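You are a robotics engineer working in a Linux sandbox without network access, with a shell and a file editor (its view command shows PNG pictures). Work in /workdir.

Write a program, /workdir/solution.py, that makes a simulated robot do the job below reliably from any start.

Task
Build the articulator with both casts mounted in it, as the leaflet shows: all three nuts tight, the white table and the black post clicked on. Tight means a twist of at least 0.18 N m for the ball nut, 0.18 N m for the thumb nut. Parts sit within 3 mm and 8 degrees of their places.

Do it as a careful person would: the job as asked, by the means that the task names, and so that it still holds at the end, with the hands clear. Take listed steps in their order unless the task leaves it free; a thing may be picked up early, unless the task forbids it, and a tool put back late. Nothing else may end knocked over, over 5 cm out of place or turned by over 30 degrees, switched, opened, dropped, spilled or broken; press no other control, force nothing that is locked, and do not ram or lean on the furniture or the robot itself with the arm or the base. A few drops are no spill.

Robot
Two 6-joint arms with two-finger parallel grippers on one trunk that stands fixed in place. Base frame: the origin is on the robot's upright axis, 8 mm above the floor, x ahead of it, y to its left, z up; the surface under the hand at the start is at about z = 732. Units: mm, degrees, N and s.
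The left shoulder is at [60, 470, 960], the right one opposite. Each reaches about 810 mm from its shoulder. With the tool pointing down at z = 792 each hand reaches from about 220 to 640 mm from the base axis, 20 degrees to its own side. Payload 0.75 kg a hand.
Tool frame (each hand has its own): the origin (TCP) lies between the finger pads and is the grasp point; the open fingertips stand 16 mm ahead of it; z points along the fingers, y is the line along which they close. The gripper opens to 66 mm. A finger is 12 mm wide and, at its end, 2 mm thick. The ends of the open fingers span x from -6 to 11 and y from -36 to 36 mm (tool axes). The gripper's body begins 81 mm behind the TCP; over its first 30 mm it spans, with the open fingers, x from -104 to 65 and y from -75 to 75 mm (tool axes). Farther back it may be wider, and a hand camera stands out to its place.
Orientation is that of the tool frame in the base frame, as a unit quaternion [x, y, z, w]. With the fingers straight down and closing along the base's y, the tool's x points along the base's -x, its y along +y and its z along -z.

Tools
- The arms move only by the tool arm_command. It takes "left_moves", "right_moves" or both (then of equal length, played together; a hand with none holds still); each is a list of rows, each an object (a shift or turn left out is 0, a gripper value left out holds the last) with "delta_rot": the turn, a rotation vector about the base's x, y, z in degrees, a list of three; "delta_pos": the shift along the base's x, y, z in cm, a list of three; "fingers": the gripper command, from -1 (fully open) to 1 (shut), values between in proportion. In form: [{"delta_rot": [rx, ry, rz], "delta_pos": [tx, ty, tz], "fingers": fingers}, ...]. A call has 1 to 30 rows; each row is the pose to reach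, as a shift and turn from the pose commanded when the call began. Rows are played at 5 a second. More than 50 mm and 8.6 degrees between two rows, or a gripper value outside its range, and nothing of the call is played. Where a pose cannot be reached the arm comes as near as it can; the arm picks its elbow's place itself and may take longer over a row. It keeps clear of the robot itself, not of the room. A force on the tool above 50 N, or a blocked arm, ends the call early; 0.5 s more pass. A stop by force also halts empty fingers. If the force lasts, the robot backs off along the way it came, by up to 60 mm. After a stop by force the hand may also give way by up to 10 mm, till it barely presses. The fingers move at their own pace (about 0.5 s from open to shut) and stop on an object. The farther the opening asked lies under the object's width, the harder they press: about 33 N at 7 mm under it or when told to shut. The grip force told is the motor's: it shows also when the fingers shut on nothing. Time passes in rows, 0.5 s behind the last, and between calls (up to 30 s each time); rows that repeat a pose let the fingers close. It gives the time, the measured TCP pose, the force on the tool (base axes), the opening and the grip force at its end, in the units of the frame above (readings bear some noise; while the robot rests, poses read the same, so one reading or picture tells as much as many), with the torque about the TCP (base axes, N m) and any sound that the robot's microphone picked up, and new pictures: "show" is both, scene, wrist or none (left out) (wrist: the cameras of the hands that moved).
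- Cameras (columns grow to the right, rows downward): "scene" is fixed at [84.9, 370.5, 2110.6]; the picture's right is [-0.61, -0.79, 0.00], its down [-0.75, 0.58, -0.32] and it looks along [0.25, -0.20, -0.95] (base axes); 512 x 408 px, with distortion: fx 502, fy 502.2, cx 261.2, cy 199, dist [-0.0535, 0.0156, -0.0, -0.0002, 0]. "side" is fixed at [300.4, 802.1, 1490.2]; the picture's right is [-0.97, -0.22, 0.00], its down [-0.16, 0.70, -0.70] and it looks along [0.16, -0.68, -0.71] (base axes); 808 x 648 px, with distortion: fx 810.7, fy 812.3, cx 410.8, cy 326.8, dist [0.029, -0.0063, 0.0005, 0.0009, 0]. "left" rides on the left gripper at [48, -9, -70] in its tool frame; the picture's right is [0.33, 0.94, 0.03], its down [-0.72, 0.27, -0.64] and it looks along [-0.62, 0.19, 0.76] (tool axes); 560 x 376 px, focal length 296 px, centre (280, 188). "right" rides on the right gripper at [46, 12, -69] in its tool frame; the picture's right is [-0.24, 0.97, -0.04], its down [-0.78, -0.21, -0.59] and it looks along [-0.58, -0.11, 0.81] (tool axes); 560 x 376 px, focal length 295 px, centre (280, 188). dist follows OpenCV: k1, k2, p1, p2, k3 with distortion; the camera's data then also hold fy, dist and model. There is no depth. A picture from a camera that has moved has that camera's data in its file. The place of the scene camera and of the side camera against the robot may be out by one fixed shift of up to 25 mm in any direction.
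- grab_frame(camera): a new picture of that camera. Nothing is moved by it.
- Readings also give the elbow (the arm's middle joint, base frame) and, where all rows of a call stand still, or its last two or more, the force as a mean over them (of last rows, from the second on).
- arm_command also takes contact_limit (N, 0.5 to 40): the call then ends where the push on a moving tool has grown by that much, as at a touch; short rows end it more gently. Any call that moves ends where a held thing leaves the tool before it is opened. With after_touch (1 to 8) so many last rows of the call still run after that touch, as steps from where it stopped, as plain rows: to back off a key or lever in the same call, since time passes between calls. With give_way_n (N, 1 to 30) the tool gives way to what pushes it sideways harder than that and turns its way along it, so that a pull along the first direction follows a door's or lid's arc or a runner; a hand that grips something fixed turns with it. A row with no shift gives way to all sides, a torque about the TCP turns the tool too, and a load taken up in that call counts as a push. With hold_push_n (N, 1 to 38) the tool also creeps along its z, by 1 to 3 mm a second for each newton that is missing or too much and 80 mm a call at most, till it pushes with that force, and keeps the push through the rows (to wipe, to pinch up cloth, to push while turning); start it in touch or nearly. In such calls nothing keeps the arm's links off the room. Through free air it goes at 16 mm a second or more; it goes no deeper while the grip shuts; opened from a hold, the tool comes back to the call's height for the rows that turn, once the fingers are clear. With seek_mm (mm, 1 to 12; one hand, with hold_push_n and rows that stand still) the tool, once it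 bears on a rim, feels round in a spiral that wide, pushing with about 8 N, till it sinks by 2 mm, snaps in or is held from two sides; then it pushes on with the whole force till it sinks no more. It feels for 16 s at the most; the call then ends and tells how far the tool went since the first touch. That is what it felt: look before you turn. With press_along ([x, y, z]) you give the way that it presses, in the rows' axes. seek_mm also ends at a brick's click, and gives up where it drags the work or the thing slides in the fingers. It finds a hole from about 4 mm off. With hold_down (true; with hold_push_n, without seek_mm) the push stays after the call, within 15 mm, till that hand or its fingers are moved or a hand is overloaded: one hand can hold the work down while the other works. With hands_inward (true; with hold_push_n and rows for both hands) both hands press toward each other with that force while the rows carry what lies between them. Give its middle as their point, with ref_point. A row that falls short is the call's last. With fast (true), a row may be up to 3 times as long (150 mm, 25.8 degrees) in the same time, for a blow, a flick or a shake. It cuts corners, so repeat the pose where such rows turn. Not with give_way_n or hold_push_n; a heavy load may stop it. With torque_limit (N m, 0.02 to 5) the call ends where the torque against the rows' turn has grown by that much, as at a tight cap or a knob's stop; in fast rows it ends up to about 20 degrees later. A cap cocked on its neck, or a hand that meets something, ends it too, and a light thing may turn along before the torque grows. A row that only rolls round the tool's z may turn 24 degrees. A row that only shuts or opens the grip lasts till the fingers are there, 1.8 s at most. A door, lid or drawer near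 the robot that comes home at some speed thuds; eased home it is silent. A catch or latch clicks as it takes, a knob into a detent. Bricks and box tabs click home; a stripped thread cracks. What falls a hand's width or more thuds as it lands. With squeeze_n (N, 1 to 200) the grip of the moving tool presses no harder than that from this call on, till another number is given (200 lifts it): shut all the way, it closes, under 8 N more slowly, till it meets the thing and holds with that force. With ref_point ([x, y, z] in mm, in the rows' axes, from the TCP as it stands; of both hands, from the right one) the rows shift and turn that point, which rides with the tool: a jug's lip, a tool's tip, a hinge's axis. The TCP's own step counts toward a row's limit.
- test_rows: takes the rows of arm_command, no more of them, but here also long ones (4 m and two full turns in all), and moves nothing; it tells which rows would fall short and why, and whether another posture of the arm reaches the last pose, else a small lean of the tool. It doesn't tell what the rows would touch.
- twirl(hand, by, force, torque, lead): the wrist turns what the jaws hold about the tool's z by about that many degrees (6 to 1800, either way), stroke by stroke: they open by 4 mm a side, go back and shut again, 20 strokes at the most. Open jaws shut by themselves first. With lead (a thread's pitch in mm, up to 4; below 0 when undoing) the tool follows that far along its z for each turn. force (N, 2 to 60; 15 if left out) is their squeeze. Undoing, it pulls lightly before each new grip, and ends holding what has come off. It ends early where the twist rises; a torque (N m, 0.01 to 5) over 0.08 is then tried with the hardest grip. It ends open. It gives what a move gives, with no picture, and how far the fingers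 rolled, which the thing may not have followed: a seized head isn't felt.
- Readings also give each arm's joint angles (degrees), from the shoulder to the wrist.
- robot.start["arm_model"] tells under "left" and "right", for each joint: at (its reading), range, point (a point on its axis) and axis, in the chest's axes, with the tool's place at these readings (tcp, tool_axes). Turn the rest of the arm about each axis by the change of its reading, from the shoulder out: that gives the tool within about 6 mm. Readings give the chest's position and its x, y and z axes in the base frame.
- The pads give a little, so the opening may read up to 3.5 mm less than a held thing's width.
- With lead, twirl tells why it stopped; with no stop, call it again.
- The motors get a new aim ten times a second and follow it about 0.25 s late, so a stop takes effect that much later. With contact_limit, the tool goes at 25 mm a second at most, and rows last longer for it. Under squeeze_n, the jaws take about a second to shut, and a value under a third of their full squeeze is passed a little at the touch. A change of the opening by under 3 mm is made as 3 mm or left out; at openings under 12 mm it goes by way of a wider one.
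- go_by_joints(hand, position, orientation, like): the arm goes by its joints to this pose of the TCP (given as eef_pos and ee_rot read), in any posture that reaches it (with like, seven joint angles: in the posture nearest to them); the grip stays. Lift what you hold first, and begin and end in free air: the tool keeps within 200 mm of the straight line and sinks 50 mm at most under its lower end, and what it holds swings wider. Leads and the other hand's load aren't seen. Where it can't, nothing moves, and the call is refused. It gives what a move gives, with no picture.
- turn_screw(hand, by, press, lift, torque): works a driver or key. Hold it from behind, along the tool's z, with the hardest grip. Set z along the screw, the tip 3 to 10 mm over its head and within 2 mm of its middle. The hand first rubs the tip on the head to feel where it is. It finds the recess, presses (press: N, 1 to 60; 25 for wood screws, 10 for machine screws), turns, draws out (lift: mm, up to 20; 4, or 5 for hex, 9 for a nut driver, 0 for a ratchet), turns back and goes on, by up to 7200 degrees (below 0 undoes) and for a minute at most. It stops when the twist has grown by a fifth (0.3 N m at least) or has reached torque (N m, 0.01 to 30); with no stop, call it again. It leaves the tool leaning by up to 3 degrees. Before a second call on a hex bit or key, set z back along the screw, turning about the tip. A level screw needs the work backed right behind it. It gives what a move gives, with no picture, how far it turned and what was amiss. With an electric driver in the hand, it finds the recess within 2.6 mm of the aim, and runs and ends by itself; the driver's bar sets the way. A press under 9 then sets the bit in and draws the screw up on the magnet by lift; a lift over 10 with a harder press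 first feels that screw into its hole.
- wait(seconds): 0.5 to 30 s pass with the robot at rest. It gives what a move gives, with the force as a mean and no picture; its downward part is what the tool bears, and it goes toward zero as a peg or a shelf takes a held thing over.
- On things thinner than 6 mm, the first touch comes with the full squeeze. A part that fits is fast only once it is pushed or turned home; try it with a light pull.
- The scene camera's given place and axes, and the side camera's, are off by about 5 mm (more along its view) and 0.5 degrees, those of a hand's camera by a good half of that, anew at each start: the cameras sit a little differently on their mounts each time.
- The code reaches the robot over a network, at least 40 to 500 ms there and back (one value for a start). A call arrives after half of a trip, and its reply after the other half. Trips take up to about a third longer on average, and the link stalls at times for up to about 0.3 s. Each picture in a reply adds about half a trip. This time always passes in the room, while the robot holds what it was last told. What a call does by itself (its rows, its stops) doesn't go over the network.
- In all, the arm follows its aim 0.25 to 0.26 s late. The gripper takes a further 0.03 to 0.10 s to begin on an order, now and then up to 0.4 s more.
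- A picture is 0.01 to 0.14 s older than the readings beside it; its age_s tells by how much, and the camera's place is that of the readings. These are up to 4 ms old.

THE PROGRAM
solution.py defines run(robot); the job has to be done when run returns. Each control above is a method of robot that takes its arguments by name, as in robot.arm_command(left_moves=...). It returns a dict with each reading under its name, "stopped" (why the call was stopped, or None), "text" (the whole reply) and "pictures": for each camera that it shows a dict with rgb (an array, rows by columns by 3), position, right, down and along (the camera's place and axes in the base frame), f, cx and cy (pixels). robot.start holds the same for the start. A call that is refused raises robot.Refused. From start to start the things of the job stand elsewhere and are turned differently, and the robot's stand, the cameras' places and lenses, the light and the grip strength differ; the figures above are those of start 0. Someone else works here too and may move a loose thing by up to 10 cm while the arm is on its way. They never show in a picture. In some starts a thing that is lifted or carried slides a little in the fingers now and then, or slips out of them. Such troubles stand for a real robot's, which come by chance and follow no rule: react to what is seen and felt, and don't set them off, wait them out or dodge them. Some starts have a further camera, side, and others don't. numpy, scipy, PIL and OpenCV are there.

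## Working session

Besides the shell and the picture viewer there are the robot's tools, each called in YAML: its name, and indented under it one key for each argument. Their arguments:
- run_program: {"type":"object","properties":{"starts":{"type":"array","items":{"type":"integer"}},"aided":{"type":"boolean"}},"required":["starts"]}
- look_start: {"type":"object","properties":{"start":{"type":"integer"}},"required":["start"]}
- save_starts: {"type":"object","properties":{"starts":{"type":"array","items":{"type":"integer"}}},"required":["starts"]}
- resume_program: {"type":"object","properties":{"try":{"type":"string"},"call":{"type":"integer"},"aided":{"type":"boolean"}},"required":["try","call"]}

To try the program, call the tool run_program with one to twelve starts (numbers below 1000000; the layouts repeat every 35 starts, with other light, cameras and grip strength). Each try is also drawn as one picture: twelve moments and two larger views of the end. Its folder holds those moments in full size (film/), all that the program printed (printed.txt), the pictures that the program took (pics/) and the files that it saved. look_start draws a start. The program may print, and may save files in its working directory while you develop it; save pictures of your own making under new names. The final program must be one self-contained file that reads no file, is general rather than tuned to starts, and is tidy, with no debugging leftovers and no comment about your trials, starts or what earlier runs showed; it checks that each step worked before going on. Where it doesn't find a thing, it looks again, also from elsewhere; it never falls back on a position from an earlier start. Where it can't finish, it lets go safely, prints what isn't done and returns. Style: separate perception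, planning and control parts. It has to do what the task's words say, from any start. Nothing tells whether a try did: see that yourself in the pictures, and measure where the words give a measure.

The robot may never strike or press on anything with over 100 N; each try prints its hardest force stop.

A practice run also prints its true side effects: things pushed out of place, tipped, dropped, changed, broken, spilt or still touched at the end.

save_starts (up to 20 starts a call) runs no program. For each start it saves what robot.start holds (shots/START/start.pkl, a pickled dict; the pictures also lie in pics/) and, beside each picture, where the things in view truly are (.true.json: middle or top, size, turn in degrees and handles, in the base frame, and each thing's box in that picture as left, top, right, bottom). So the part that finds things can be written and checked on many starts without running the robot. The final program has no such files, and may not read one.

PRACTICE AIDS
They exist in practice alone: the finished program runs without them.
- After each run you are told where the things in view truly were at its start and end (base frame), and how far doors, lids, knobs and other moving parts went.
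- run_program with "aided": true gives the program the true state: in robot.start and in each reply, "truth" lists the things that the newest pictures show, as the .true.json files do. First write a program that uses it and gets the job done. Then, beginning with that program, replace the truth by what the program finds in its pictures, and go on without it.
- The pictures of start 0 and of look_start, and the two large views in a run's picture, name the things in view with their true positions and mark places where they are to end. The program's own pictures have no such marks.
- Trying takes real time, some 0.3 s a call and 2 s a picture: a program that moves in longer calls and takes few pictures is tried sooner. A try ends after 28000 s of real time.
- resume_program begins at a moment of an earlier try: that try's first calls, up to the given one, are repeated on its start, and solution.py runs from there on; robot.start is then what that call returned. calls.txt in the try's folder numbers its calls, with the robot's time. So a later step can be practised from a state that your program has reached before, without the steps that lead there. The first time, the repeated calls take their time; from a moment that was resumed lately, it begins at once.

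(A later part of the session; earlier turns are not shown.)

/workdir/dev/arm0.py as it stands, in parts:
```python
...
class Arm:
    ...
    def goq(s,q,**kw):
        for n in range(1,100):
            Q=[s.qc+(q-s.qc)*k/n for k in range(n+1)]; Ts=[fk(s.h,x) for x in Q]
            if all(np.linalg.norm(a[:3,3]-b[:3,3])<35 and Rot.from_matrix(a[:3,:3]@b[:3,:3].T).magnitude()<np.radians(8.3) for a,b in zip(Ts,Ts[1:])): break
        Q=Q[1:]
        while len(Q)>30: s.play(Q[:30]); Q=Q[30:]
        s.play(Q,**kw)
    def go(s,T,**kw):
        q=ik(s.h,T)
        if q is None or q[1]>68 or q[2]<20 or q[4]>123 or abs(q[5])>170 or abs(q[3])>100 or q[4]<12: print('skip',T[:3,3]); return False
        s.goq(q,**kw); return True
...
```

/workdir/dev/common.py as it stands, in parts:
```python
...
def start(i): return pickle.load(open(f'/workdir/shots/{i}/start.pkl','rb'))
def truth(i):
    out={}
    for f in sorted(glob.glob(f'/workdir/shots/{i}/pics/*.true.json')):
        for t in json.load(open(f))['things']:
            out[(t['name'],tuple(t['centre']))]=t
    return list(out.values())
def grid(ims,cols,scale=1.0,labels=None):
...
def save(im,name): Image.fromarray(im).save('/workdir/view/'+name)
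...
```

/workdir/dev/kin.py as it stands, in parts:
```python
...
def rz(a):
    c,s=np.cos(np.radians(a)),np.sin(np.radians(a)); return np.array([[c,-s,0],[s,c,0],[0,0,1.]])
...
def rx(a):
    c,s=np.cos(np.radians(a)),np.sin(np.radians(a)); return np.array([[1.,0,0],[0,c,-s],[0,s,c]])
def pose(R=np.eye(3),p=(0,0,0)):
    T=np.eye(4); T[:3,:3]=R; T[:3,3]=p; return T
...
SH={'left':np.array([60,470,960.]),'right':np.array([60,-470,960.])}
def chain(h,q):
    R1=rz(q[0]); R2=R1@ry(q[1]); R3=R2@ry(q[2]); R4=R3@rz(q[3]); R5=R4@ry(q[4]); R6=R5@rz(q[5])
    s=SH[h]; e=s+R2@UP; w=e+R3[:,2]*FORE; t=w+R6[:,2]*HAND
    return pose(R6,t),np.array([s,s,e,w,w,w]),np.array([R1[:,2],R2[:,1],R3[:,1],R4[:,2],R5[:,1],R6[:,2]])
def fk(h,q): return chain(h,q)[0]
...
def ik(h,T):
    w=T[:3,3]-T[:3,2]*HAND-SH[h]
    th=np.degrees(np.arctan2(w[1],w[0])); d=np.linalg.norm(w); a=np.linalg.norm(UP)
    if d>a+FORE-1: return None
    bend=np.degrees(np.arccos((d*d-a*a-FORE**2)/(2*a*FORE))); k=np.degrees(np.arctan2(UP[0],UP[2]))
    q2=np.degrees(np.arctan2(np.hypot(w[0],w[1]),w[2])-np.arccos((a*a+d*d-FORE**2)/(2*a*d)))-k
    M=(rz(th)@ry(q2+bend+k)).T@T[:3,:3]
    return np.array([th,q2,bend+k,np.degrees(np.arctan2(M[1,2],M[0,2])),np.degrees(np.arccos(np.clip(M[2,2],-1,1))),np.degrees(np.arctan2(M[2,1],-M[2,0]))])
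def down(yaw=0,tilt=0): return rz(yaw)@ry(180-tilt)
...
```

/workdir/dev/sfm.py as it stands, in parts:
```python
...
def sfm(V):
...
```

```bash
cd /workdir; cut -c1-140 runs/007_start1/printed.txt
```

```text
zero [-1.00  1.80  6.70] [-52.82  28.77  78.25  -0.85  72.55  -2.88] [ 0.28 -1.49 -1.22  0.08  0.25  0.02] 9.2
zero [-0.80  1.90  6.60] [-52.81  28.82  78.20  -0.85  72.56  -2.86] [ 0.04 -1.47 -1.22  0.08  0.23 -0.03] 11.0
zero [-0.80  1.90  6.60] [-52.81  28.82  78.20  -0.85  72.56  -2.86] [ 0.18 -1.55 -1.31  0.07  0.22 -0.00] 12.7
zero [-0.90  1.90  6.60] [-52.80  28.80  78.22  -0.85  72.55  -2.86] [ 0.08 -1.55 -1.26  0.08  0.20 -0.02] 14.5
zero [-0.90  1.90  6.60] [-52.80  28.80  78.22  -0.85  72.55  -2.86] [ 0.12 -1.60 -1.28  0.04  0.20 -0.02] 16.2
tiny [-0.90  1.90  6.60] [-52.80  28.80  78.22  -0.85  72.55  -2.86] [ 0.00 -1.56 -1.25  0.08  0.24 -0.00] 18.0
tiny [-0.90  1.90  6.60] [-52.80  28.80  78.22  -0.85  72.55  -2.86] [ 0.11 -1.64 -1.27  0.04  0.20  0.05] 19.7
tiny [-0.90  1.90  6.60] [-52.80  28.80  78.22  -0.85  72.55  -2.86] [ 0.15 -1.71 -1.35  0.06  0.24 -0.03] 21.4
tiny [-0.90  1.90  6.60] [-52.80  28.80  78.22  -0.85  72.55  -2.86] [ 0.13 -1.69 -1.31  0.07  0.21  0.01] 23.1
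tiny [-0.90  1.90  6.60] [-52.80  28.80  78.22  -0.85  72.55  -2.86] [ 0.05 -1.71 -1.35  0.08  0.20 -0.02] 24.9
tiny [-0.90  1.90  6.60] [-52.80  28.80  78.22  -0.85  72.55  -2.86] [ 0.14 -1.58 -1.25  0.10  0.19  0.03] 26.6
tiny [-0.90  1.90  6.60] [-52.80  28.80  78.22  -0.85  72.55  -2.86] [ 0.06 -1.54 -1.24  0.08  0.24  0.02] 28.4
tiny [-0.90  1.90  6.60] [-52.80  28.80  78.22  -0.85  72.55  -2.86] [ 0.19 -1.58 -1.27  0.07  0.21 -0.04] 30.1
z-.3 [-1.00  1.20  5.70] [-52.89  28.85  78.32  -0.85  72.40  -2.94] [-0.07 -1.63 -1.20  0.06  0.24 -0.01] 31.8
z-.3 [-1.00  1.20  5.70] [-52.89  28.85  78.32  -0.85  72.40  -2.94] [ 0.07 -1.64 -1.24  0.09  0.23  0.05] 33.6
z-.3 [-1.10  1.50  4.30] [-52.92  29.04  78.28  -0.69  72.46  -3.02] [ 0.16 -1.58 -0.76  0.05  0.21 -0.01] 35.3
z-.3 [-1.10  1.50  4.30] [-52.92  29.04  78.28  -0.69  72.46  -3.02] [ 0.08 -1.49 -0.68  0.06  0.22 -0.00] 37.0
z-.3 [-0.60  1.10  4.10] [-52.91  29.02  78.36  -0.85  72.20  -2.85] [-0.02 -1.66 -1.18  0.03  0.20  0.01] 38.7
z-.3 [-0.60  1.10  4.10] [-52.91  29.02  78.36  -0.85  72.20  -2.85] [ 0.17 -1.49 -1.25  0.07  0.22 -0.00] 40.4
z-.3 [-0.80  1.10  2.80] [-52.94  29.09  78.49  -0.74  72.04  -2.92] [-0.08 -1.63 -0.90  0.09  0.24  0.01] 42.2
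z-.3 [-0.80  1.10  2.80] [-52.94  29.09  78.49  -0.74  72.04  -2.92] [ 0.03 -1.60 -0.87  0.08  0.23  0.02] 43.9
z-2  [-0.50  1.20  0.60] [-52.91  29.36  78.48  -0.80  71.89  -2.86] [ 0.06 -1.63 -1.32  0.05  0.26  0.04] 45.6
z-2  [ 0.10  1.30 -0.60] [-52.88  29.44  78.58  -0.85  71.55  -2.81] [ 0.12 -1.64 -1.08  0.07  0.16  0.02] 47.3
z-2  [ 0.10  1.20 -2.30] [-52.92  29.48  78.85  -0.80  71.14  -2.87] [ 0.04 -1.62 -1.33  0.06  0.21  0.03] 49.0
z-2  [ 0.00  1.20 -4.80] [-52.91  29.63  79.11  -0.80  70.73  -2.85] [ 0.12 -1.67 -1.35  0.07  0.25 -0.00] 50.7
z-2  [ 0.30  1.00 -6.20] [-52.93  29.77  79.16  -0.80  70.55  -2.87] [-0.03 -1.57 -1.32  0.07  0.22  0.04] 52.5
z-2  [-0.40  1.00 -8.70] [-52.91  29.88  79.47  -0.86  70.22  -2.83] [ 0.13 -1.61 -1.32  0.05  0.16  0.02] 54.2
z-2s [ -0.90   1.10 -11.30] [-52.92  30.04  79.71  -0.81  69.97  -2.85] [-0.00 -1.57 -1.05  0.05  0.16  0.01] 57.8
z-2s [ -0.20   1.20 -12.10] [-52.89  30.13  79.73  -0.86  69.71  -2.80] [-0.04 -1.59 -1.13  0.08  0.23 -0.02] 61.3
z-2s [ -1.00   1.10 -15.10] [-52.92  30.29  80.06  -0.81  69.38  -2.83] [ 0.14 -1.63 -0.77  0.06  0.21  0.01] 64.8
z-2s [ -0.40   1.20 -15.90] [-52.92  30.47  79.92  -0.81  69.34  -2.83] [ 0.09 -1.72 -0.98  0.02  0.26 -0.03] 68.4
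z-2s [ -0.90   1.10 -19.30] [-52.92  30.60  80.38  -0.82  68.75  -2.83] [ 0.03 -1.66 -0.76  0.06  0.23  0.02] 71.9
z-2s [ -0.50   1.00 -20.30] [-52.93  30.76  80.32  -0.82  68.65  -2.84] [-0.02 -1.57 -0.99  0.07  0.25  0.04] 75.4
t+.3 [ -0.50   1.00 -20.30] [-52.93  30.76  80.32  -0.82  68.65  -2.84] [ 0.09 -1.55 -0.92  0.10  0.20  0.03] 77.2
t+.3 [ -0.60   1.10 -20.70] [-52.93  30.77  80.37  -0.82  68.58  -2.83] [-0.00 -1.62 -1.34  0.06  0.19  0.01] 79.0
t+.3 [ -0.60   1.10 -20.70] [-52.93  30.77  80.37  -0.82  68.58  -2.83] [-0.05 -1.30 -1.24  0.06  0.24 -0.02] 80.7
t+.3 [ -0.60   1.10 -20.70] [-52.93  30.77  80.37  -0.82  68.58  -2.83] [ 0.07 -1.52 -1.37  0.07  0.25 -0.03] 82.4
t+.3 [ -0.60   1.10 -20.70] [-52.93  30.77  80.37  -0.82  68.58  -2.83] [ 0.16 -1.53 -1.36  0.09  0.23  0.02] 84.1
t+.3 [ -0.60   1.00 -20.80] [-52.96  30.70  80.51  -0.76  68.41  -2.78] [-0.14 -1.51 -0.88  0.10  0.22 -0.00] 85.9
t+.3 [ -1.00   1.40 -21.50] [-52.91  30.69  80.68  -0.76  68.26  -2.73] [-0.07 -1.36 -1.26  0.08  0.20  0.02] 87.7
t+.3 [ -1.00   1.40 -21.50] [-52.91  30.69  80.68  -0.76  68.26  -2.73] [-0.15 -1.37 -1.27  0.06  0.22  0.01] 89.3
t-.3 [ -1.00   1.40 -21.50] [-52.91  30.69  80.68  -0.76  68.26  -2.73] [-0.20 -1.35 -1.26  0.05  0.24  0.02] 91.1
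t-.3 [ -1.00   1.40 -21.50] [-52.91  30.69  80.68  -0.76  68.26  -2.73] [-0.09 -1.42 -1.33  0.09  0.21  0.02] 92.9
t-.3 [ -1.00   1.40 -21.50] [-52.91  30.69  80.68  -0.76  68.26  -2.73] [-0.03 -1.41 -1.27  0.06  0.22 -0.01] 94.7
t-.3 [ -1.10   1.40 -22.00] [-52.91  30.71  80.74  -0.76  68.17  -2.72] [ 0.22 -1.41 -1.28  0.11  0.21  0.06] 96.4
t-.3 [ -1.10   1.40 -22.00] [-52.91  30.71  80.74  -0.76  68.17  -2.72] [-0.11 -1.41 -1.27  0.08  0.22 -0.00] 98.1
t-.3 [ -1.10   1.40 -22.00] [-52.91  30.71  80.74  -0.76  68.17  -2.72] [ 0.10 -1.34 -0.40  0.07  0.02  0.01] 99.8
t-.3 [ -1.10   1.40 -22.00] [-52.91  30.71  80.74  -0.76  68.17  -2.72] [ 0.14 -1.51 -0.42  0.06  0.03  0.04] 101.7
t-.3 [ -1.10   1.40 -22.00] [-52.91  30.71  80.74  -0.76  68.17  -2.72] [ 0.11 -1.38 -0.34  0.07  0.03  0.04] 103.4
r+.5 [ -1.10   1.40 -22.00] [-52.91  30.71  80.74  -0.76  68.17  -2.72] [ 0.01 -1.37 -0.44  0.08  0.03  0.02] 105.1
r+.5 [ -1.10   1.10 -23.00] [-52.93  30.85  80.72  -0.82  68.17  -2.72] [ 0.29 -1.38  0.35  0.03 -0.07  0.03] 106.9
r+.5 [ -1.60   1.10 -23.70] [-52.95  30.91  80.76  -0.77  68.22  -2.76] [-0.04 -1.28  0.84  0.09 -0.13  0.04] 108.6
r+.5 [ -1.60   1.10 -23.70] [-52.95  30.91  80.76  -0.77  68.22  -2.76] [ 0.06 -1.21  0.93  0.10 -0.17  0.05] 110.3
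r+.5 [ -1.10   1.10 -24.60] [-52.94  31.23  80.38  -0.77  68.53  -2.76] [ 0.03 -1.09  1.53  0.07 -0.25  0.01] 112.0
r+.5 [ -1.10   1.10 -24.60] [-52.94  31.23  80.38  -0.77  68.53  -2.76] [ 0.12 -1.23  1.45  0.07 -0.25  0.00] 113.8
r+.5 [ -0.10   1.00 -24.50] [-52.95  31.40  80.06  -0.77  68.68  -2.77] [ 0.08 -1.22  1.42  0.10 -0.22  0.04] 115.6
r+.5 [ -0.10   1.00 -24.50] [-52.95  31.40  80.06  -0.77  68.68  -2.77] [-0.00 -1.14  1.60  0.09 -0.24  0.03] 117.3
r-.5 [ -0.10   1.00 -24.50] [-52.95  31.40  80.06  -0.77  68.68  -2.77] [ 0.18 -1.27  1.42  0.03 -0.21  0.03] 119.0
r-.5 [ -0.10   1.00 -24.50] [-52.95  31.40  80.06  -0.77  68.68  -2.77] [ 0.26 -1.18  1.52  0.04 -0.17  0.02] 120.7
r-.5 [ -0.10   1.00 -24.50] [-52.95  31.40  80.06  -0.77  68.68  -2.77] [ 0.07 -1.19  1.09  0.06 -0.13  0.02] 122.4
r-.5 [ -0.10   1.00 -24.50] [-52.95  31.40  80.06  -0.77  68.68  -2.77] [ 0.20 -0.94  0.30  0.06 -0.06  0.03] 124.2
r-.5 [ -0.10   1.00 -24.50] [-52.95  31.40  80.06  -0.77  68.68  -2.77] [-0.08 -1.12  0.21  0.08 -0.08 -0.01] 125.8
r-.5 [ -0.10   1.00 -24.50] [-52.95  31.40  80.06  -0.77  68.68  -2.77] [ 0.10 -0.67 -1.12  0.06  0.19  0.02] 127.6
r-.5 [ -0.10   1.00 -24.50] [-52.95  31.40  80.06  -0.77  68.68  -2.77] [ 0.29 -0.62 -1.16  0.04  0.16  0.05] 129.3
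r-.5 [ -0.80   0.70 -25.50] [-52.98  31.35  80.36  -0.78  68.43  -2.64] [ 0.06 -0.75 -1.30  0.05  0.19  0.02] 131.0
r-.5 [ -0.80   0.70 -25.50] [-52.98  31.35  80.36  -0.78  68.43  -2.64] [ 0.08 -0.78 -1.29  0.04  0.21  0.05] 132.7
r-.5 [ -2.30   0.80 -26.80] [-52.97  31.34  80.63  -0.78  68.42  -2.62] [-0.05 -0.35 -1.24  0.07  0.18  0.05] 134.4
end                                                                                                                                         
```

```bash
cd /workdir/dev && cat > maps.py <<'EOF'
from common import *
from kin import *
def proj(p,X):
    R=np.array([p['right'],p['down'],p['along']]); K=np.array([[p['f'],0,p['cx']],[0,p.get('fy',p['f']),p['cy']],[0,0,1]])
    return cv2.projectPoints((X-p['position'])@R.T,np.zeros(3),np.zeros(3),K,p.get('dist',np.zeros(5)))[0][:,0]
k=3.0
xs=np.arange(850,120,-k); ys=np.arange(580,-580,-k)
G=np.stack(np.meshgrid(xs,ys,[745.],indexing='ij'),-1).reshape(-1,3)
ims=[]
px=lambda x,y:(int((580-y)/k),int((850-x)/k))
for i in range(35):
    s=start(i); O=[]
    for c in('scene','side'):
        p=s['pictures'][c]; u=proj(p,G).reshape(len(xs),len(ys),2).astype(np.float32)
        O.append(cv2.remap(p['rgb'],u,None,cv2.INTER_LINEAR))
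    dark=cv2.dilate(cv2.morphologyEx(((O[0].max(2)<80)&(np.ptp(O[0],axis=2)<18)).astype(np.uint8),cv2.MORPH_OPEN,np.ones((9,9))),np.ones((5,5)))>0
    im=np.where((dark&(O[1].max(2)>0))[...,None],O[1],O[0]).copy()
    for y in(470,-470): cv2.circle(im,px(60,y),int(560/k),(255,255,255),1)
    ims.append(im)
save(grid(ims,5,1,list(range(35))),'a.png')
EOF
python3 maps.py
```

```text
(no output)
```

View /workdir/view/a.png

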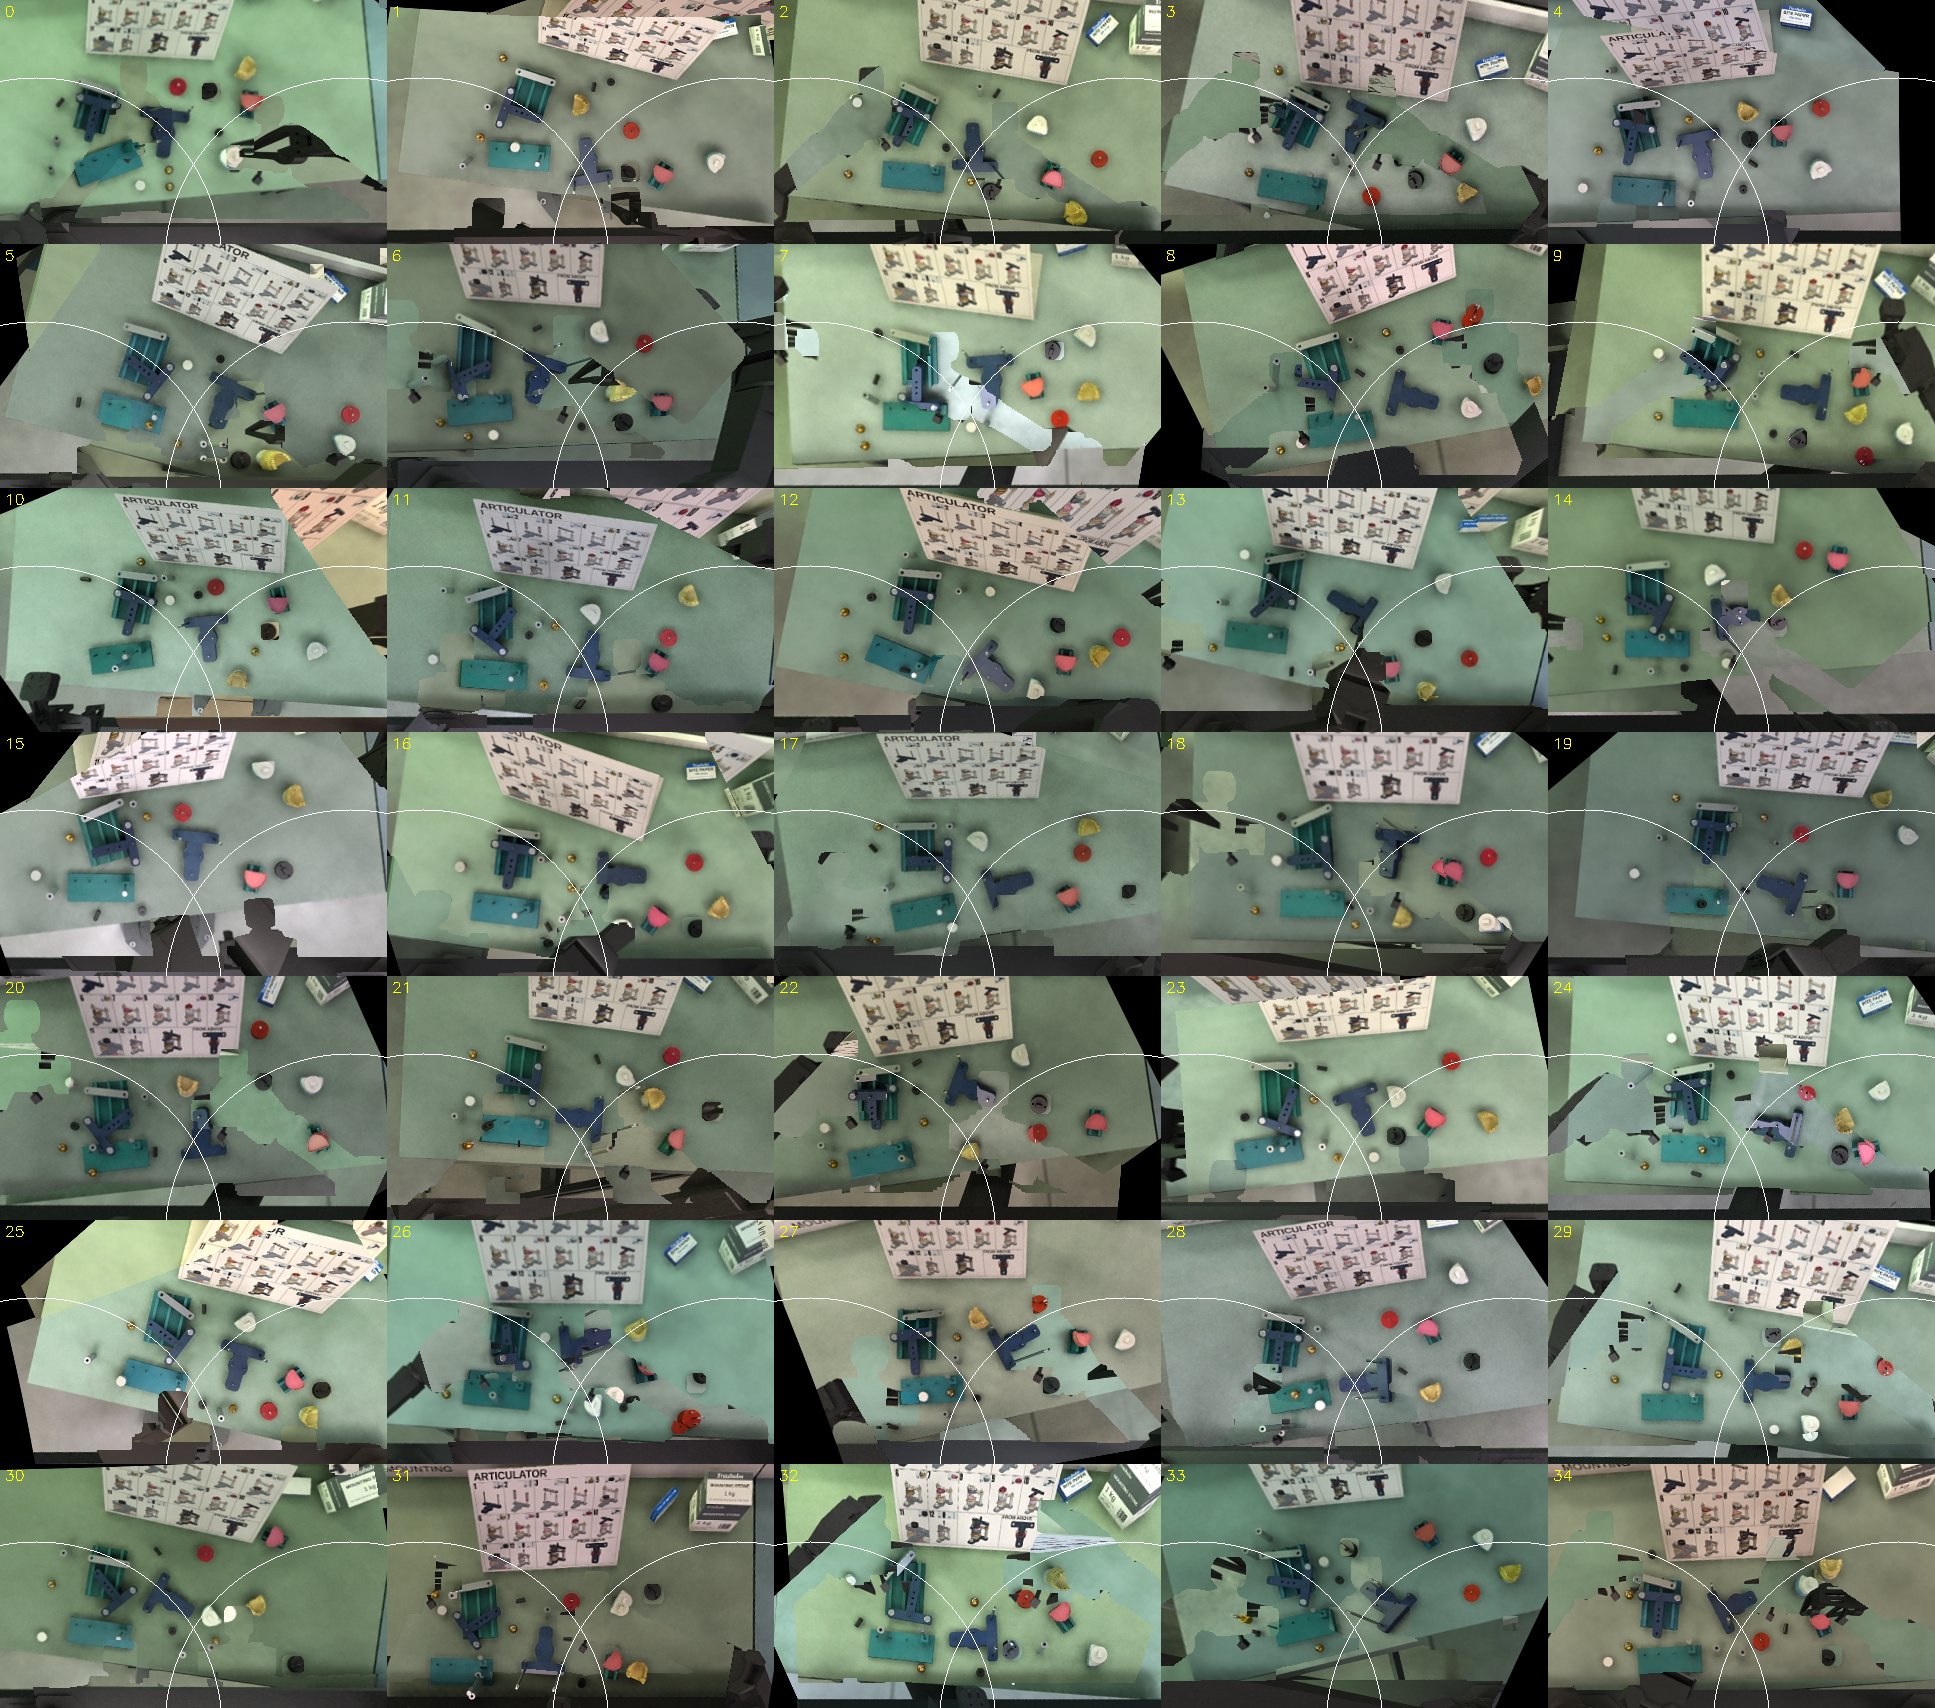

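```bash
cd /workdir
cd dev && cat > ../solution.py <<'EOF'
import sys; sys.path.insert(0,'/workdir/dev')
from arm0 import *
def run(robot):
    L, R = Arm(robot, 'left'), Arm(robot, 'right')
    TR=robot.start['truth']
    def safe(T):
        for l in ([0,38,16],[0,-38,16],[-104,0,-81],[65,75,-81],[65,-75,-81],[-30,50,-40],[-30,-50,-40],[30,50,-40],[30,-50,-40]):
            p=T[:3,:3]@l+T[:3,3]
            if p[2]<TR[0]['foot_top_z'][0]+28 or (p[0]<250 and p[2]<880) or p[0]>660+(p[2]-730)*.4: return False
            for t in TR:
                if np.linalg.norm(p[:2]-t['centre'][:2])<max(t['size'][:2])*.6+45 and p[2]<t['foot_top_z'][1]+22: return False
        return True
    R.go(pose(down(),[330,-520,1000]))
    for A,sg in((L,1),(R,-1)):
        for t in sorted(TR,key=lambda t:t['centre'][1]):
            c=np.array(t['centre'])
            if sg*c[1]<-100: continue
            base=np.degrees(np.arctan2(c[1]-sg*470,c[0]-60)); first=True
            for yaw,tilts in ((-150,(-10,-25,-40)),(-90,(15,0,-20)),(-40,(-25,-5,15,30)),(10,(35,25,15)),(60,(-15,5,25)),(110,(20,0,-20)),(160,(-35,-45))):
                done=False
                for tilt in tilts:
                  for side in (0,25*np.sign(yaw),-25*np.sign(yaw)):
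                    for d in range(110 if max(t['size'])<100 else 180,260,15):
                        Rm=down(base+yaw,tilt)@rx(side); v=np.array([0,-.18,1.]); v/=np.linalg.norm(v)
                        T=pose(Rm,c-Rm@(A.cam[:3,3]+d*A.cam[:3,:3]@v)); q=ik(A.h,T)
                        U=pose(Rm,np.r_[T[:2,3],max(915,T[2,3])]); qu=ik(A.h,U)
                        if any(x is None or x[1]>62 or x[2]<32 or not 15<x[4]<120 or abs(x[5])>168 or abs(x[3])>80 for x in(q,qu)) or not safe(T): continue
                        A.goq(qu); A.goq(q,show='wrist'); A.log[-1]['pic']=A.o['pictures'][A.h]; A.log[-1]['truth']=A.o['truth']; A.log[-1]['aim']=t['name']; A.goq(qu); done=True; break
                    if done: break
                  if done: break
        A.go(pose(down(),[330,sg*200,1000]))
        A.go(pose(down(0,-25),[430,sg*500,900]))
        for f in (-.6,-.2,.2,.6,1,-1):
            o=robot.arm_command(**{A.h+'_moves':[dict(fingers=f)]*3},show='wrist'); A.log.append(dict(fing=o))
        A.go(pose(down(),[330,sg*520,1000]))
    pickle.dump({'left':L.log,'right':R.log},open('log.pkl','wb'))
EOF
```

```text
(no output)
```

run_program:
  starts: [21]
  aided: true

```text
start 21: the program ran to its end; ended at 770 s after 416 calls; force stops 0; side effects: none; picture: runs/008_start21/film.png
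truly, at the start (base frame, mm): articulator frame middle [439.0, -8.0, 781.0], turned 174.0 degrees; column middle [440.0, 351.0, 764.0], turned 107.0 degrees; column middle [328.0, -32.0, 764.0], turned -35.0 degrees; cross bar middle [663.0, 150.0, 751.0], turned 76.0 degrees; black mounting plate middle [457.0, -418.0, 739.0], turned -35.0 degrees; yellow mounted cast middle [498.0, -241.0, 750.0], turned 18.0 degrees; wax bite middle [372.0, -299.0, 752.0], turned 170.0 degrees; blue mounted cast middle [557.0, -143.0, 753.0], turned -148.0 degrees; red mounting plate middle [628.0, -294.0, 745.0], turned -27.0 degrees; upper arm middle [546.0, 175.0, 756.0], turned 170.0 degrees; incisal pin middle [415.0, 109.0, 796.0], turned -95.0 degrees; ball nut middle [358.0, 320.0, 744.0], turned 169.0 degrees; ball nut middle [635.0, 313.0, 744.0], turned 99.0 degrees; pin table middle [492.0, 320.0, 738.0], turned -17.0 degrees; thumb nut middle [412.0, 271.0, 748.0], turned -116.0 degrees; prop post middle [618.0, -66.0, 738.0], turned 22.0 degrees
truly, at the end (base frame, mm): articulator frame middle [439.0, -8.0, 781.0], turned 174.0 degrees; column middle [440.0, 351.0, 764.0], turned 107.0 degrees; column middle [328.0, -32.0, 764.0], turned -35.0 degrees; cross bar middle [663.0, 150.0, 751.0], turned 76.0 degrees; black mounting plate middle [457.0, -418.0, 739.0], turned -35.0 degrees; yellow mounted cast middle [498.0, -241.0, 750.0], turned 18.0 degrees; wax bite middle [372.0, -299.0, 752.0], turned 170.0 degrees; blue mounted cast middle [557.0, -143.0, 753.0], turned -148.0 degrees; red mounting plate middle [628.0, -294.0, 745.0], turned -27.0 degrees; upper arm middle [546.0, 175.0, 756.0], turned 170.0 degrees; incisal pin middle [415.0, 109.0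, 796.0], turned -95.0 degrees; ball nut middle [358.0, 320.0, 744.0], turned 169.0 degrees; ball nut middle [635.0, 313.0, 744.0], turned 99.0 degrees; pin table middle [492.0, 320.0, 738.0], turned -17.0 degrees; thumb nut middle [412.0, 271.0, 748.0], turned -116.0 degrees; prop post middle [618.0, -66.0, 738.0], turned 22.0 degrees
```

```bash
cd /workdir/dev && time python3 sfm.py 008 21 | head -3; cat > cal2.py <<'EOF'
from common import *
from kin import *
import sys
from scipy.optimize import least_squares
def grav(h,q):
    T,P,A=chain(h,q)
    M=[(.8,(P[1]+P[2])/2,2),(.75,(P[2]+P[3])/2,3),(.85,P[3]+T[:3,2]*95-T[:3,0]*5,6)]
    g=np.zeros(6)
    for m,c,n in M: g[:n]+=(np.cross(A,c-P)@[0,0,-9.81*m/1000])[:n]
    return g
def se(v): return pose(Rot.from_rotvec(v[3:6],degrees=True).as_matrix(),v[:3])
d='../runs/008_start21/'
V,P=pickle.load(open(d+'sfm.pkl','rb'))
print(len(V),[v['n'] for v in V])
X0={}
for h in('left','right'):
    W=[v for v in V if v['h']==h]
    X=np.array([np.linalg.inv(fk(h,v['q']))@v['T0'] for v in W]); X0[h]=pose(Rot.from_matrix(X[:,:3,:3]).mean().as_matrix(),X[:,:3,3].mean(0))
    for v in W: v['q']=ik(h,v['T0']@np.linalg.inv(X0[h])); v['g']=grav(h,v['q']); v['s']=np.tanh((v['q']-v['q0'])*2)
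C=np.array([400,0,850.])
def pred(p,v):
    h=v['h']; a=p[:30] if h=='left' else p[30:60]; S=pose(p=SH[h])
    return S@se(a[:6])@np.linalg.inv(S)@fk(h,v['q']+a[12:18]+a[18:24]*v['g']+a[24:30]*v['s'])@X0[h]@se(a[6:12])
def meas(p,v):
    G=se(p[60:66]); return pose(G[:3,:3]@v['T'][:3,:3],G[:3,:3]@(v['T'][:3,3]-C)*(1+p[66]/100)+C+G[:3,3])
W=[v for v in V if v['n']>45]
def res(p,pw):
    out=[]
    for v in W:
        T=pred(p,v); M=meas(p,v)
        out+=[*(M[:3,3]-T[:3,3]),*(4*Rot.from_matrix(M[:3,:3]@T[:3,:3].T).as_rotvec(degrees=True))]
    return np.r_[out,p*pw]
for name,g,s,b,bp in (('nobase',1e3,1,1e3,1e3),('nobase+g',1,1,1e3,1e3),('shift',1,1,1e3,.01),('all',1,1,.1,.01)):
    a=np.r_[[bp]*3,[b]*3,[.1]*3,[1]*3,[.1]*6,[g]*6,[s]*6]; pw=np.r_[a,a,[.001]*7]
    r=least_squares(res,np.zeros(67),args=(pw,),loss='soft_l1',x_scale='jac',max_nfev=15); p=r.x
    print(name,len(W),'mad',1.48*np.median(abs(r.fun[:-67].reshape(-1,6)),0),p[60:])
    for a in(p[:30],p[30:]): print('   B',a[:6],'X',a[6:12],'\n   d',a[12:18],'g',a[18:24],'s',a[24:30])
for v in V: v['Tk']=pred(p,v); v['Tm']=meas(p,v)
pickle.dump(V,open(d+'cal.pkl','wb'))
EOF
time python3 cal2.py
```

```text
pts 962 obs 3823 median 0.19416821101606455
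left 47 [2.57 0.7  4.6 ] [-0.57  0.89  0.72] [-50.  50.  59.  34.  29. 159.]
left 4 [2.04 0.59 4.3 ] [0.25 0.96 0.48] [ -71.   31.   85.   19.   44. -131.]
127 [47, 0, 0, 0, 51, 5, 4, 0, 0, 0, 95, 141, 4, 37, 0, 0, 0, 9, 175, 8, 18, 0, 28, 2, 115, 102, 58, 4, 0, 2, 0, 35, 119, 0, 7, 0, 0, 7, 0, 138, 0, 21, 0, 0, 15, 0, 42, 0, 0, 0, 0, 13, 0, 77, 0, 17, 0, 4, 26, 0, 30, 0, 14, 4, 3, 26, 0, 45, 0, 17, 0, 0, 0, 0, 97, 0, 0, 0, 0, 0, 0, 201, 0, 0, 0, 0, 25, 3, 105, 24, 0, 0, 0, 5, 8, 239, 8, 0, 8, 0, 114, 48, 170, 117, 0, 0, 0, 103, 158, 153, 81, 0, 0, 0, 67, 4, 8, 4, 0, 4, 0, 116, 27, 40, 39, 0, 0]
nobase 25 mad [0.54 0.46 0.73 0.53 0.31 0.33] [-1.4   1.1  -0.84 -0.09  0.61  0.45  1.39]
   B [-0.  0.  0. -0. -0.  0.] X [ 0.02 -0.34 -2.38  0.1   0.03  0.02] 
   d [ 0.23  0.11  0.07 -0.86  0.3  -0.49] g [0. 0. 0. 0. 0. 0.] s [-0.08 -0.21  0.02  0.02 -0.    0.12]
   B [ 0. -0. -0. -0.  0.  0.] X [-1.7   1.31 -1.78 -0.13  0.34  0.24] 
   d [ 0.28  0.15  0.36 -0.27 -1.34 -1.25] g [-0.  0.  0.  0.  0. -0.] s [-0.07 -0.13  0.   -0.01  0.01  0.2 ]
nobase+g 25 mad [0.83 0.54 0.78 0.5  0.44 0.49] [-1.84  0.71 -0.67 -0.13  0.64  0.45  1.29]
   B [-0.  0.  0. -0. -0.  0.] X [-0.03 -0.71 -1.92  0.16  0.02  0.01] 
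   d [ 0.15 -0.06 -0.23 -0.83  0.24 -0.61] g [-0.    0.    0.11  0.3   0.35  0.05] s [-0.07 -0.18  0.02  0.03 -0.    0.08]
   B [ 0. -0. -0. -0.  0.  0.] X [-1.56  1.35 -1.7  -0.15  0.36  0.26] 
   d [ 0.3  -0.07  0.32 -0.28 -1.33 -1.2 ] g [ 0.    0.01  0.06  1.01  0.22 -0.04] s [-0.07 -0.13  0.    0.21  0.01  0.14]
shift 25 mad [0.67 0.47 0.92 0.58 0.55 0.48] [-2.18  3.05 -1.47 -0.    0.69  0.81  1.46]
   B [-3.46  1.43  3.22  0.   -0.    0.  ] X [-0.09 -1.39 -0.93  0.03  0.01 -0.  ] 
   d [ 0.41  0.53 -0.23 -0.76  0.16 -0.7 ] g [ 0.   -0.02  0.08  0.35  0.44  0.06] s [-0.05 -0.2   0.02  0.09 -0.    0.17]
   B [ 3.5  -1.47 -3.2  -0.    0.    0.  ] X [-1.3   1.63 -2.46 -0.15  0.37  0.26] 
   d [ 0.78 -0.49  0.83 -0.17 -1.19 -1.1 ] g [ 0.    0.06 -0.15  0.95  0.41 -0.04] s [-0.13 -0.13  0.01  0.15  0.01  0.04]
all 25 mad [0.58 0.45 0.78 0.4  0.49 0.56] [-2.5   3.17 -2.23  0.58  0.81  0.67  1.5 ]
   B [-2.45  1.49  8.29  0.44 -0.14  0.12] X [-0.06 -1.51 -0.7   0.03 -0.01 -0.01] 
   d [ 0.13  0.77 -0.14 -0.81  0.15 -0.71] g [-0.   -0.02  0.04  0.32  0.39  0.06] s [-0.06 -0.16  0.03  0.06 -0.    0.17]
   B [ 2.48 -1.51 -8.26  0.4   0.38  0.33] X [-1.35  1.71 -2.65 -0.2   0.39  0.28] 
   d [ 0.33 -0.73  0.86 -0.19 -1.15 -1.08] g [-0.    0.05 -0.15  0.86  0.22 -0.06] s [-0.11 -0.13  0.01  0.2   0.01  0.07]
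real	0m16.198s
user	0m28.114s
sys	0m0.454s

real	0m9.573s
user	0m14.662s
sys	0m0.148s
```

```bash
cd /workdir/dev && cat > rect.py <<'EOF'
from common import *
from kin import *
V=pickle.load(open('../runs/008_start21/cal.pkl','rb'))
TR={t['name']:t for t in truth(21)}
def rect(v,T,ext,k,axes=(0,1),key='Tk',step=10):
    a=np.arange(-ext,ext,1/k); G=np.zeros((len(a),len(a),3)); G[...,axes[0]]=a[None]; G[...,axes[1]]=-a[:,None]
    M=np.linalg.inv(v[key])@T; X=G@M[:3,:3].T+M[:3,3]; u=(X[...,:2]/X[...,2:]*v['f']+[v['cx']-.5,v['cy']-.5]).astype(np.float32)
    im=cv2.remap(v['rgb'],u,None,cv2.INTER_CUBIC); im=(255*(im/255)**.75).astype(np.uint8)
    for x in range(-100,101,step):
        for y in range(-100,101,step): cv2.circle(im,(int((x+ext)*k),int((y+ext)*k)),3 if x==y==0 else 1,(255,0,255),-1)
    return im
def best(c,n,f=lambda d:d[2]):
    S=[]
    for i,v in enumerate(V):
        x=np.linalg.inv(v['Tk'])@np.r_[c,1]; d=v['Tk'][:3,3]-c
        if x[2]>0 and abs(x[0]/x[2])<.15 and abs(x[1]/x[2]+.18)<.15: S.append((-f(d/np.linalg.norm(d))+np.linalg.norm(d)/2000,i))
    return [i for s,i in sorted(S)[:n]]
if __name__=='__main__':
  ims=[];lab=[]
  for n,z,ext,cnt in (('articulator frame',12,80,2),('upper arm',12,80,1),('cross bar',10,80,1),('black mounting plate',10,40,1),('red mounting plate',10,40,1),('yellow mounted cast',24,40,1),('wax bite',9,40,1),('blue mounted cast',36,40,1)):
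    t=TR[n]; c=np.r_[t['centre'][:2],t['foot_top_z'][0]+z]; print(t)
    for i in best(c,cnt): ims.append(rect(V[i],pose(rz(t['yaw']),c),ext,260/ext)); lab.append(f'{n} {i}')
  save(grid(ims,3,1,lab),'a.png')
EOF
python3 rect.py
```

```text
{'name': 'articulator frame', 'centre': [439.0, -8.0, 781.0], 'size': [135.0, 143.0, 100.0], 'yaw': 174.0, 'tilt': 0, 'foot_top_z': [731.0, 831.0], 'box': [424, 303, 497, 388]}
{'name': 'upper arm', 'centre': [546.0, 175.0, 756.0], 'size': [134.0, 133.0, 20.0], 'yaw': 170.0, 'tilt': 0, 'foot_top_z': [746.0, 767.0], 'box': [330, 369, 406, 426]}
{'name': 'cross bar', 'centre': [663.0, 150.0, 751.0], 'size': [130.0, 21.0, 10.0], 'yaw': 76.0, 'tilt': 0, 'foot_top_z': [746.0, 756.0], 'box': [277, 359, 330, 400]}
{'name': 'black mounting plate', 'centre': [457.0, -418.0, 739.0], 'size': [52.0, 52.0, 15.0], 'yaw': -35.0, 'tilt': 0, 'foot_top_z': [731.0, 747.0], 'box': [501, 258, 517, 273]}
{'name': 'red mounting plate', 'centre': [628.0, -294.0, 745.0], 'size': [52.0, 52.0, 28.0], 'yaw': -27.0, 'tilt': 0, 'foot_top_z': [731.0, 759.0], 'box': [402, 267, 426, 285]}
{'name': 'yellow mounted cast', 'centre': [498.0, -241.0, 750.0], 'size': [65.0, 48.0, 37.0], 'yaw': 18.0, 'tilt': 0, 'foot_top_z': [731.0, 768.0], 'box': [446, 283, 478, 308]}
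{'name': 'wax bite', 'centre': [372.0, -299.0, 752.0], 'size': [64.0, 46.0, 9.0], 'yaw': 170.0, 'tilt': 0, 'foot_top_z': [747.0, 756.0], 'box': [515, 283, 546, 300]}
{'name': 'blue mounted cast', 'centre': [557.0, -143.0, 753.0], 'size': [65.0, 48.0, 43.0], 'yaw': -148.0, 'tilt': 0, 'foot_top_z': [731.0, 774.0], 'box': [401, 298, 433, 324]}
```

View /workdir/view/a.png

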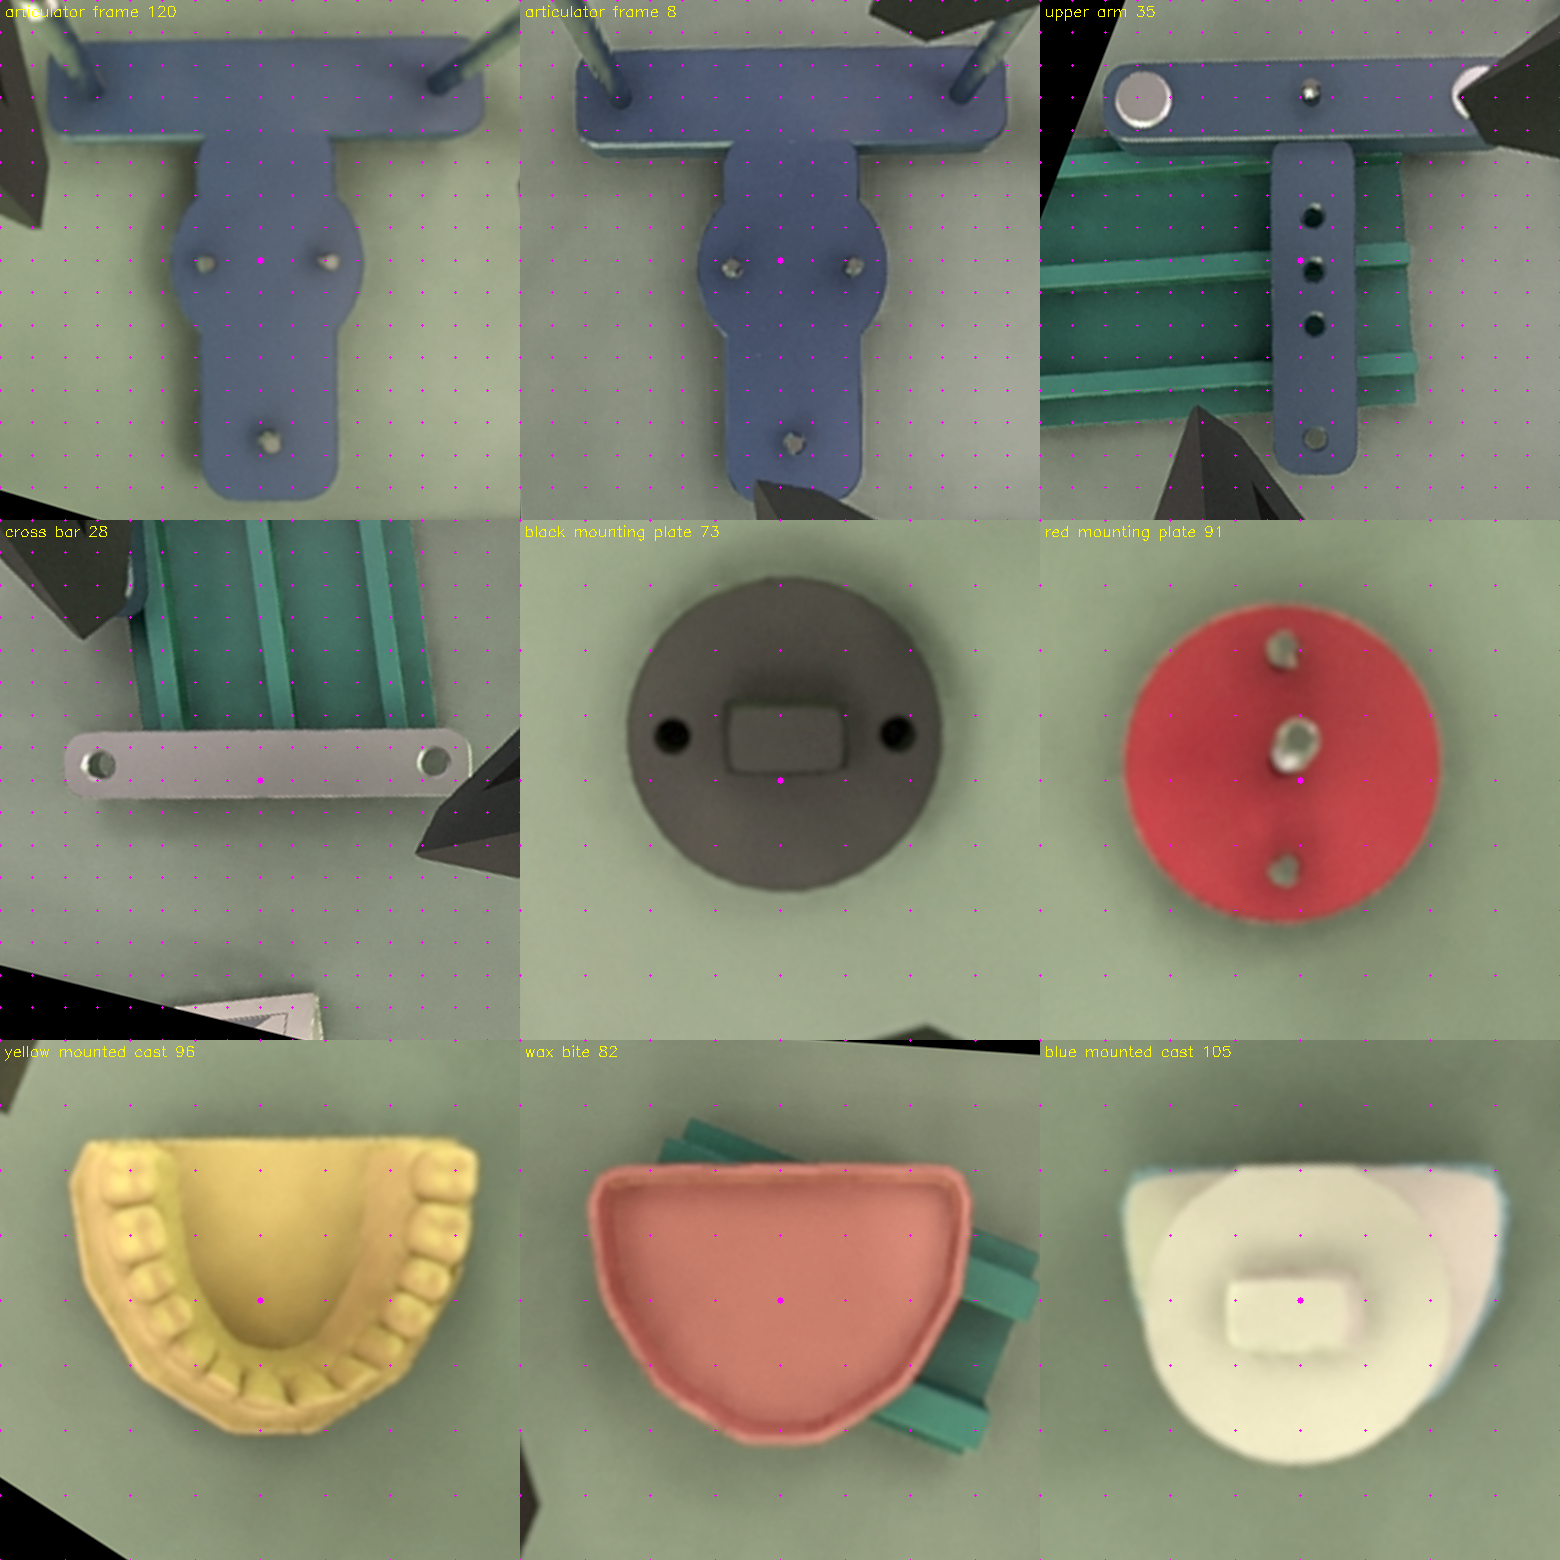

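```bash
cd /workdir/dev && python3 -c "
from rect import *
ims=[];lab=[]
for n,ext,cnt in (('articulator frame',80,2),('upper arm',80,2),('incisal pin',80,1),('ball nut',20,2),('pin table',20,1),('thumb nut',20,1),('prop post',20,1),('red mounting plate',40,1),('yellow mounted cast',40,2),('blue mounted cast',40,2),('wax bite',50,1)):
    t=TR[n]; c=np.array(t['centre'])
    for i in best(c,cnt,lambda d:-d[2]):
        d=V[i]['Tk'][:3,3]-c
        ims.append(rect(V[i],pose(rz(np.degrees(np.arctan2(d[1],d[0]))+90),c),ext,200/ext,(0,2))); lab.append(f'{n} {i}')
save(grid(ims,4,1,lab),'a.png')
L=pickle.load(open('../runs/008_start21/log.pkl','rb'))
F=[e['fing'] for e in L['left'] if 'fing' in e]
print([f['left_gripper_width'] for f in F],[f['left_grip_force'] for f in F])
save(grid([f['pictures']['left']['rgb'] for f in F[1::2]],3,1),'b.png')
"
```

```text
[53.1, 39.9, 26.1, 12.9, 0.0, 65.7] [0.0, 0.0, 0.0, 0.1, 25.6, 0.0]
```

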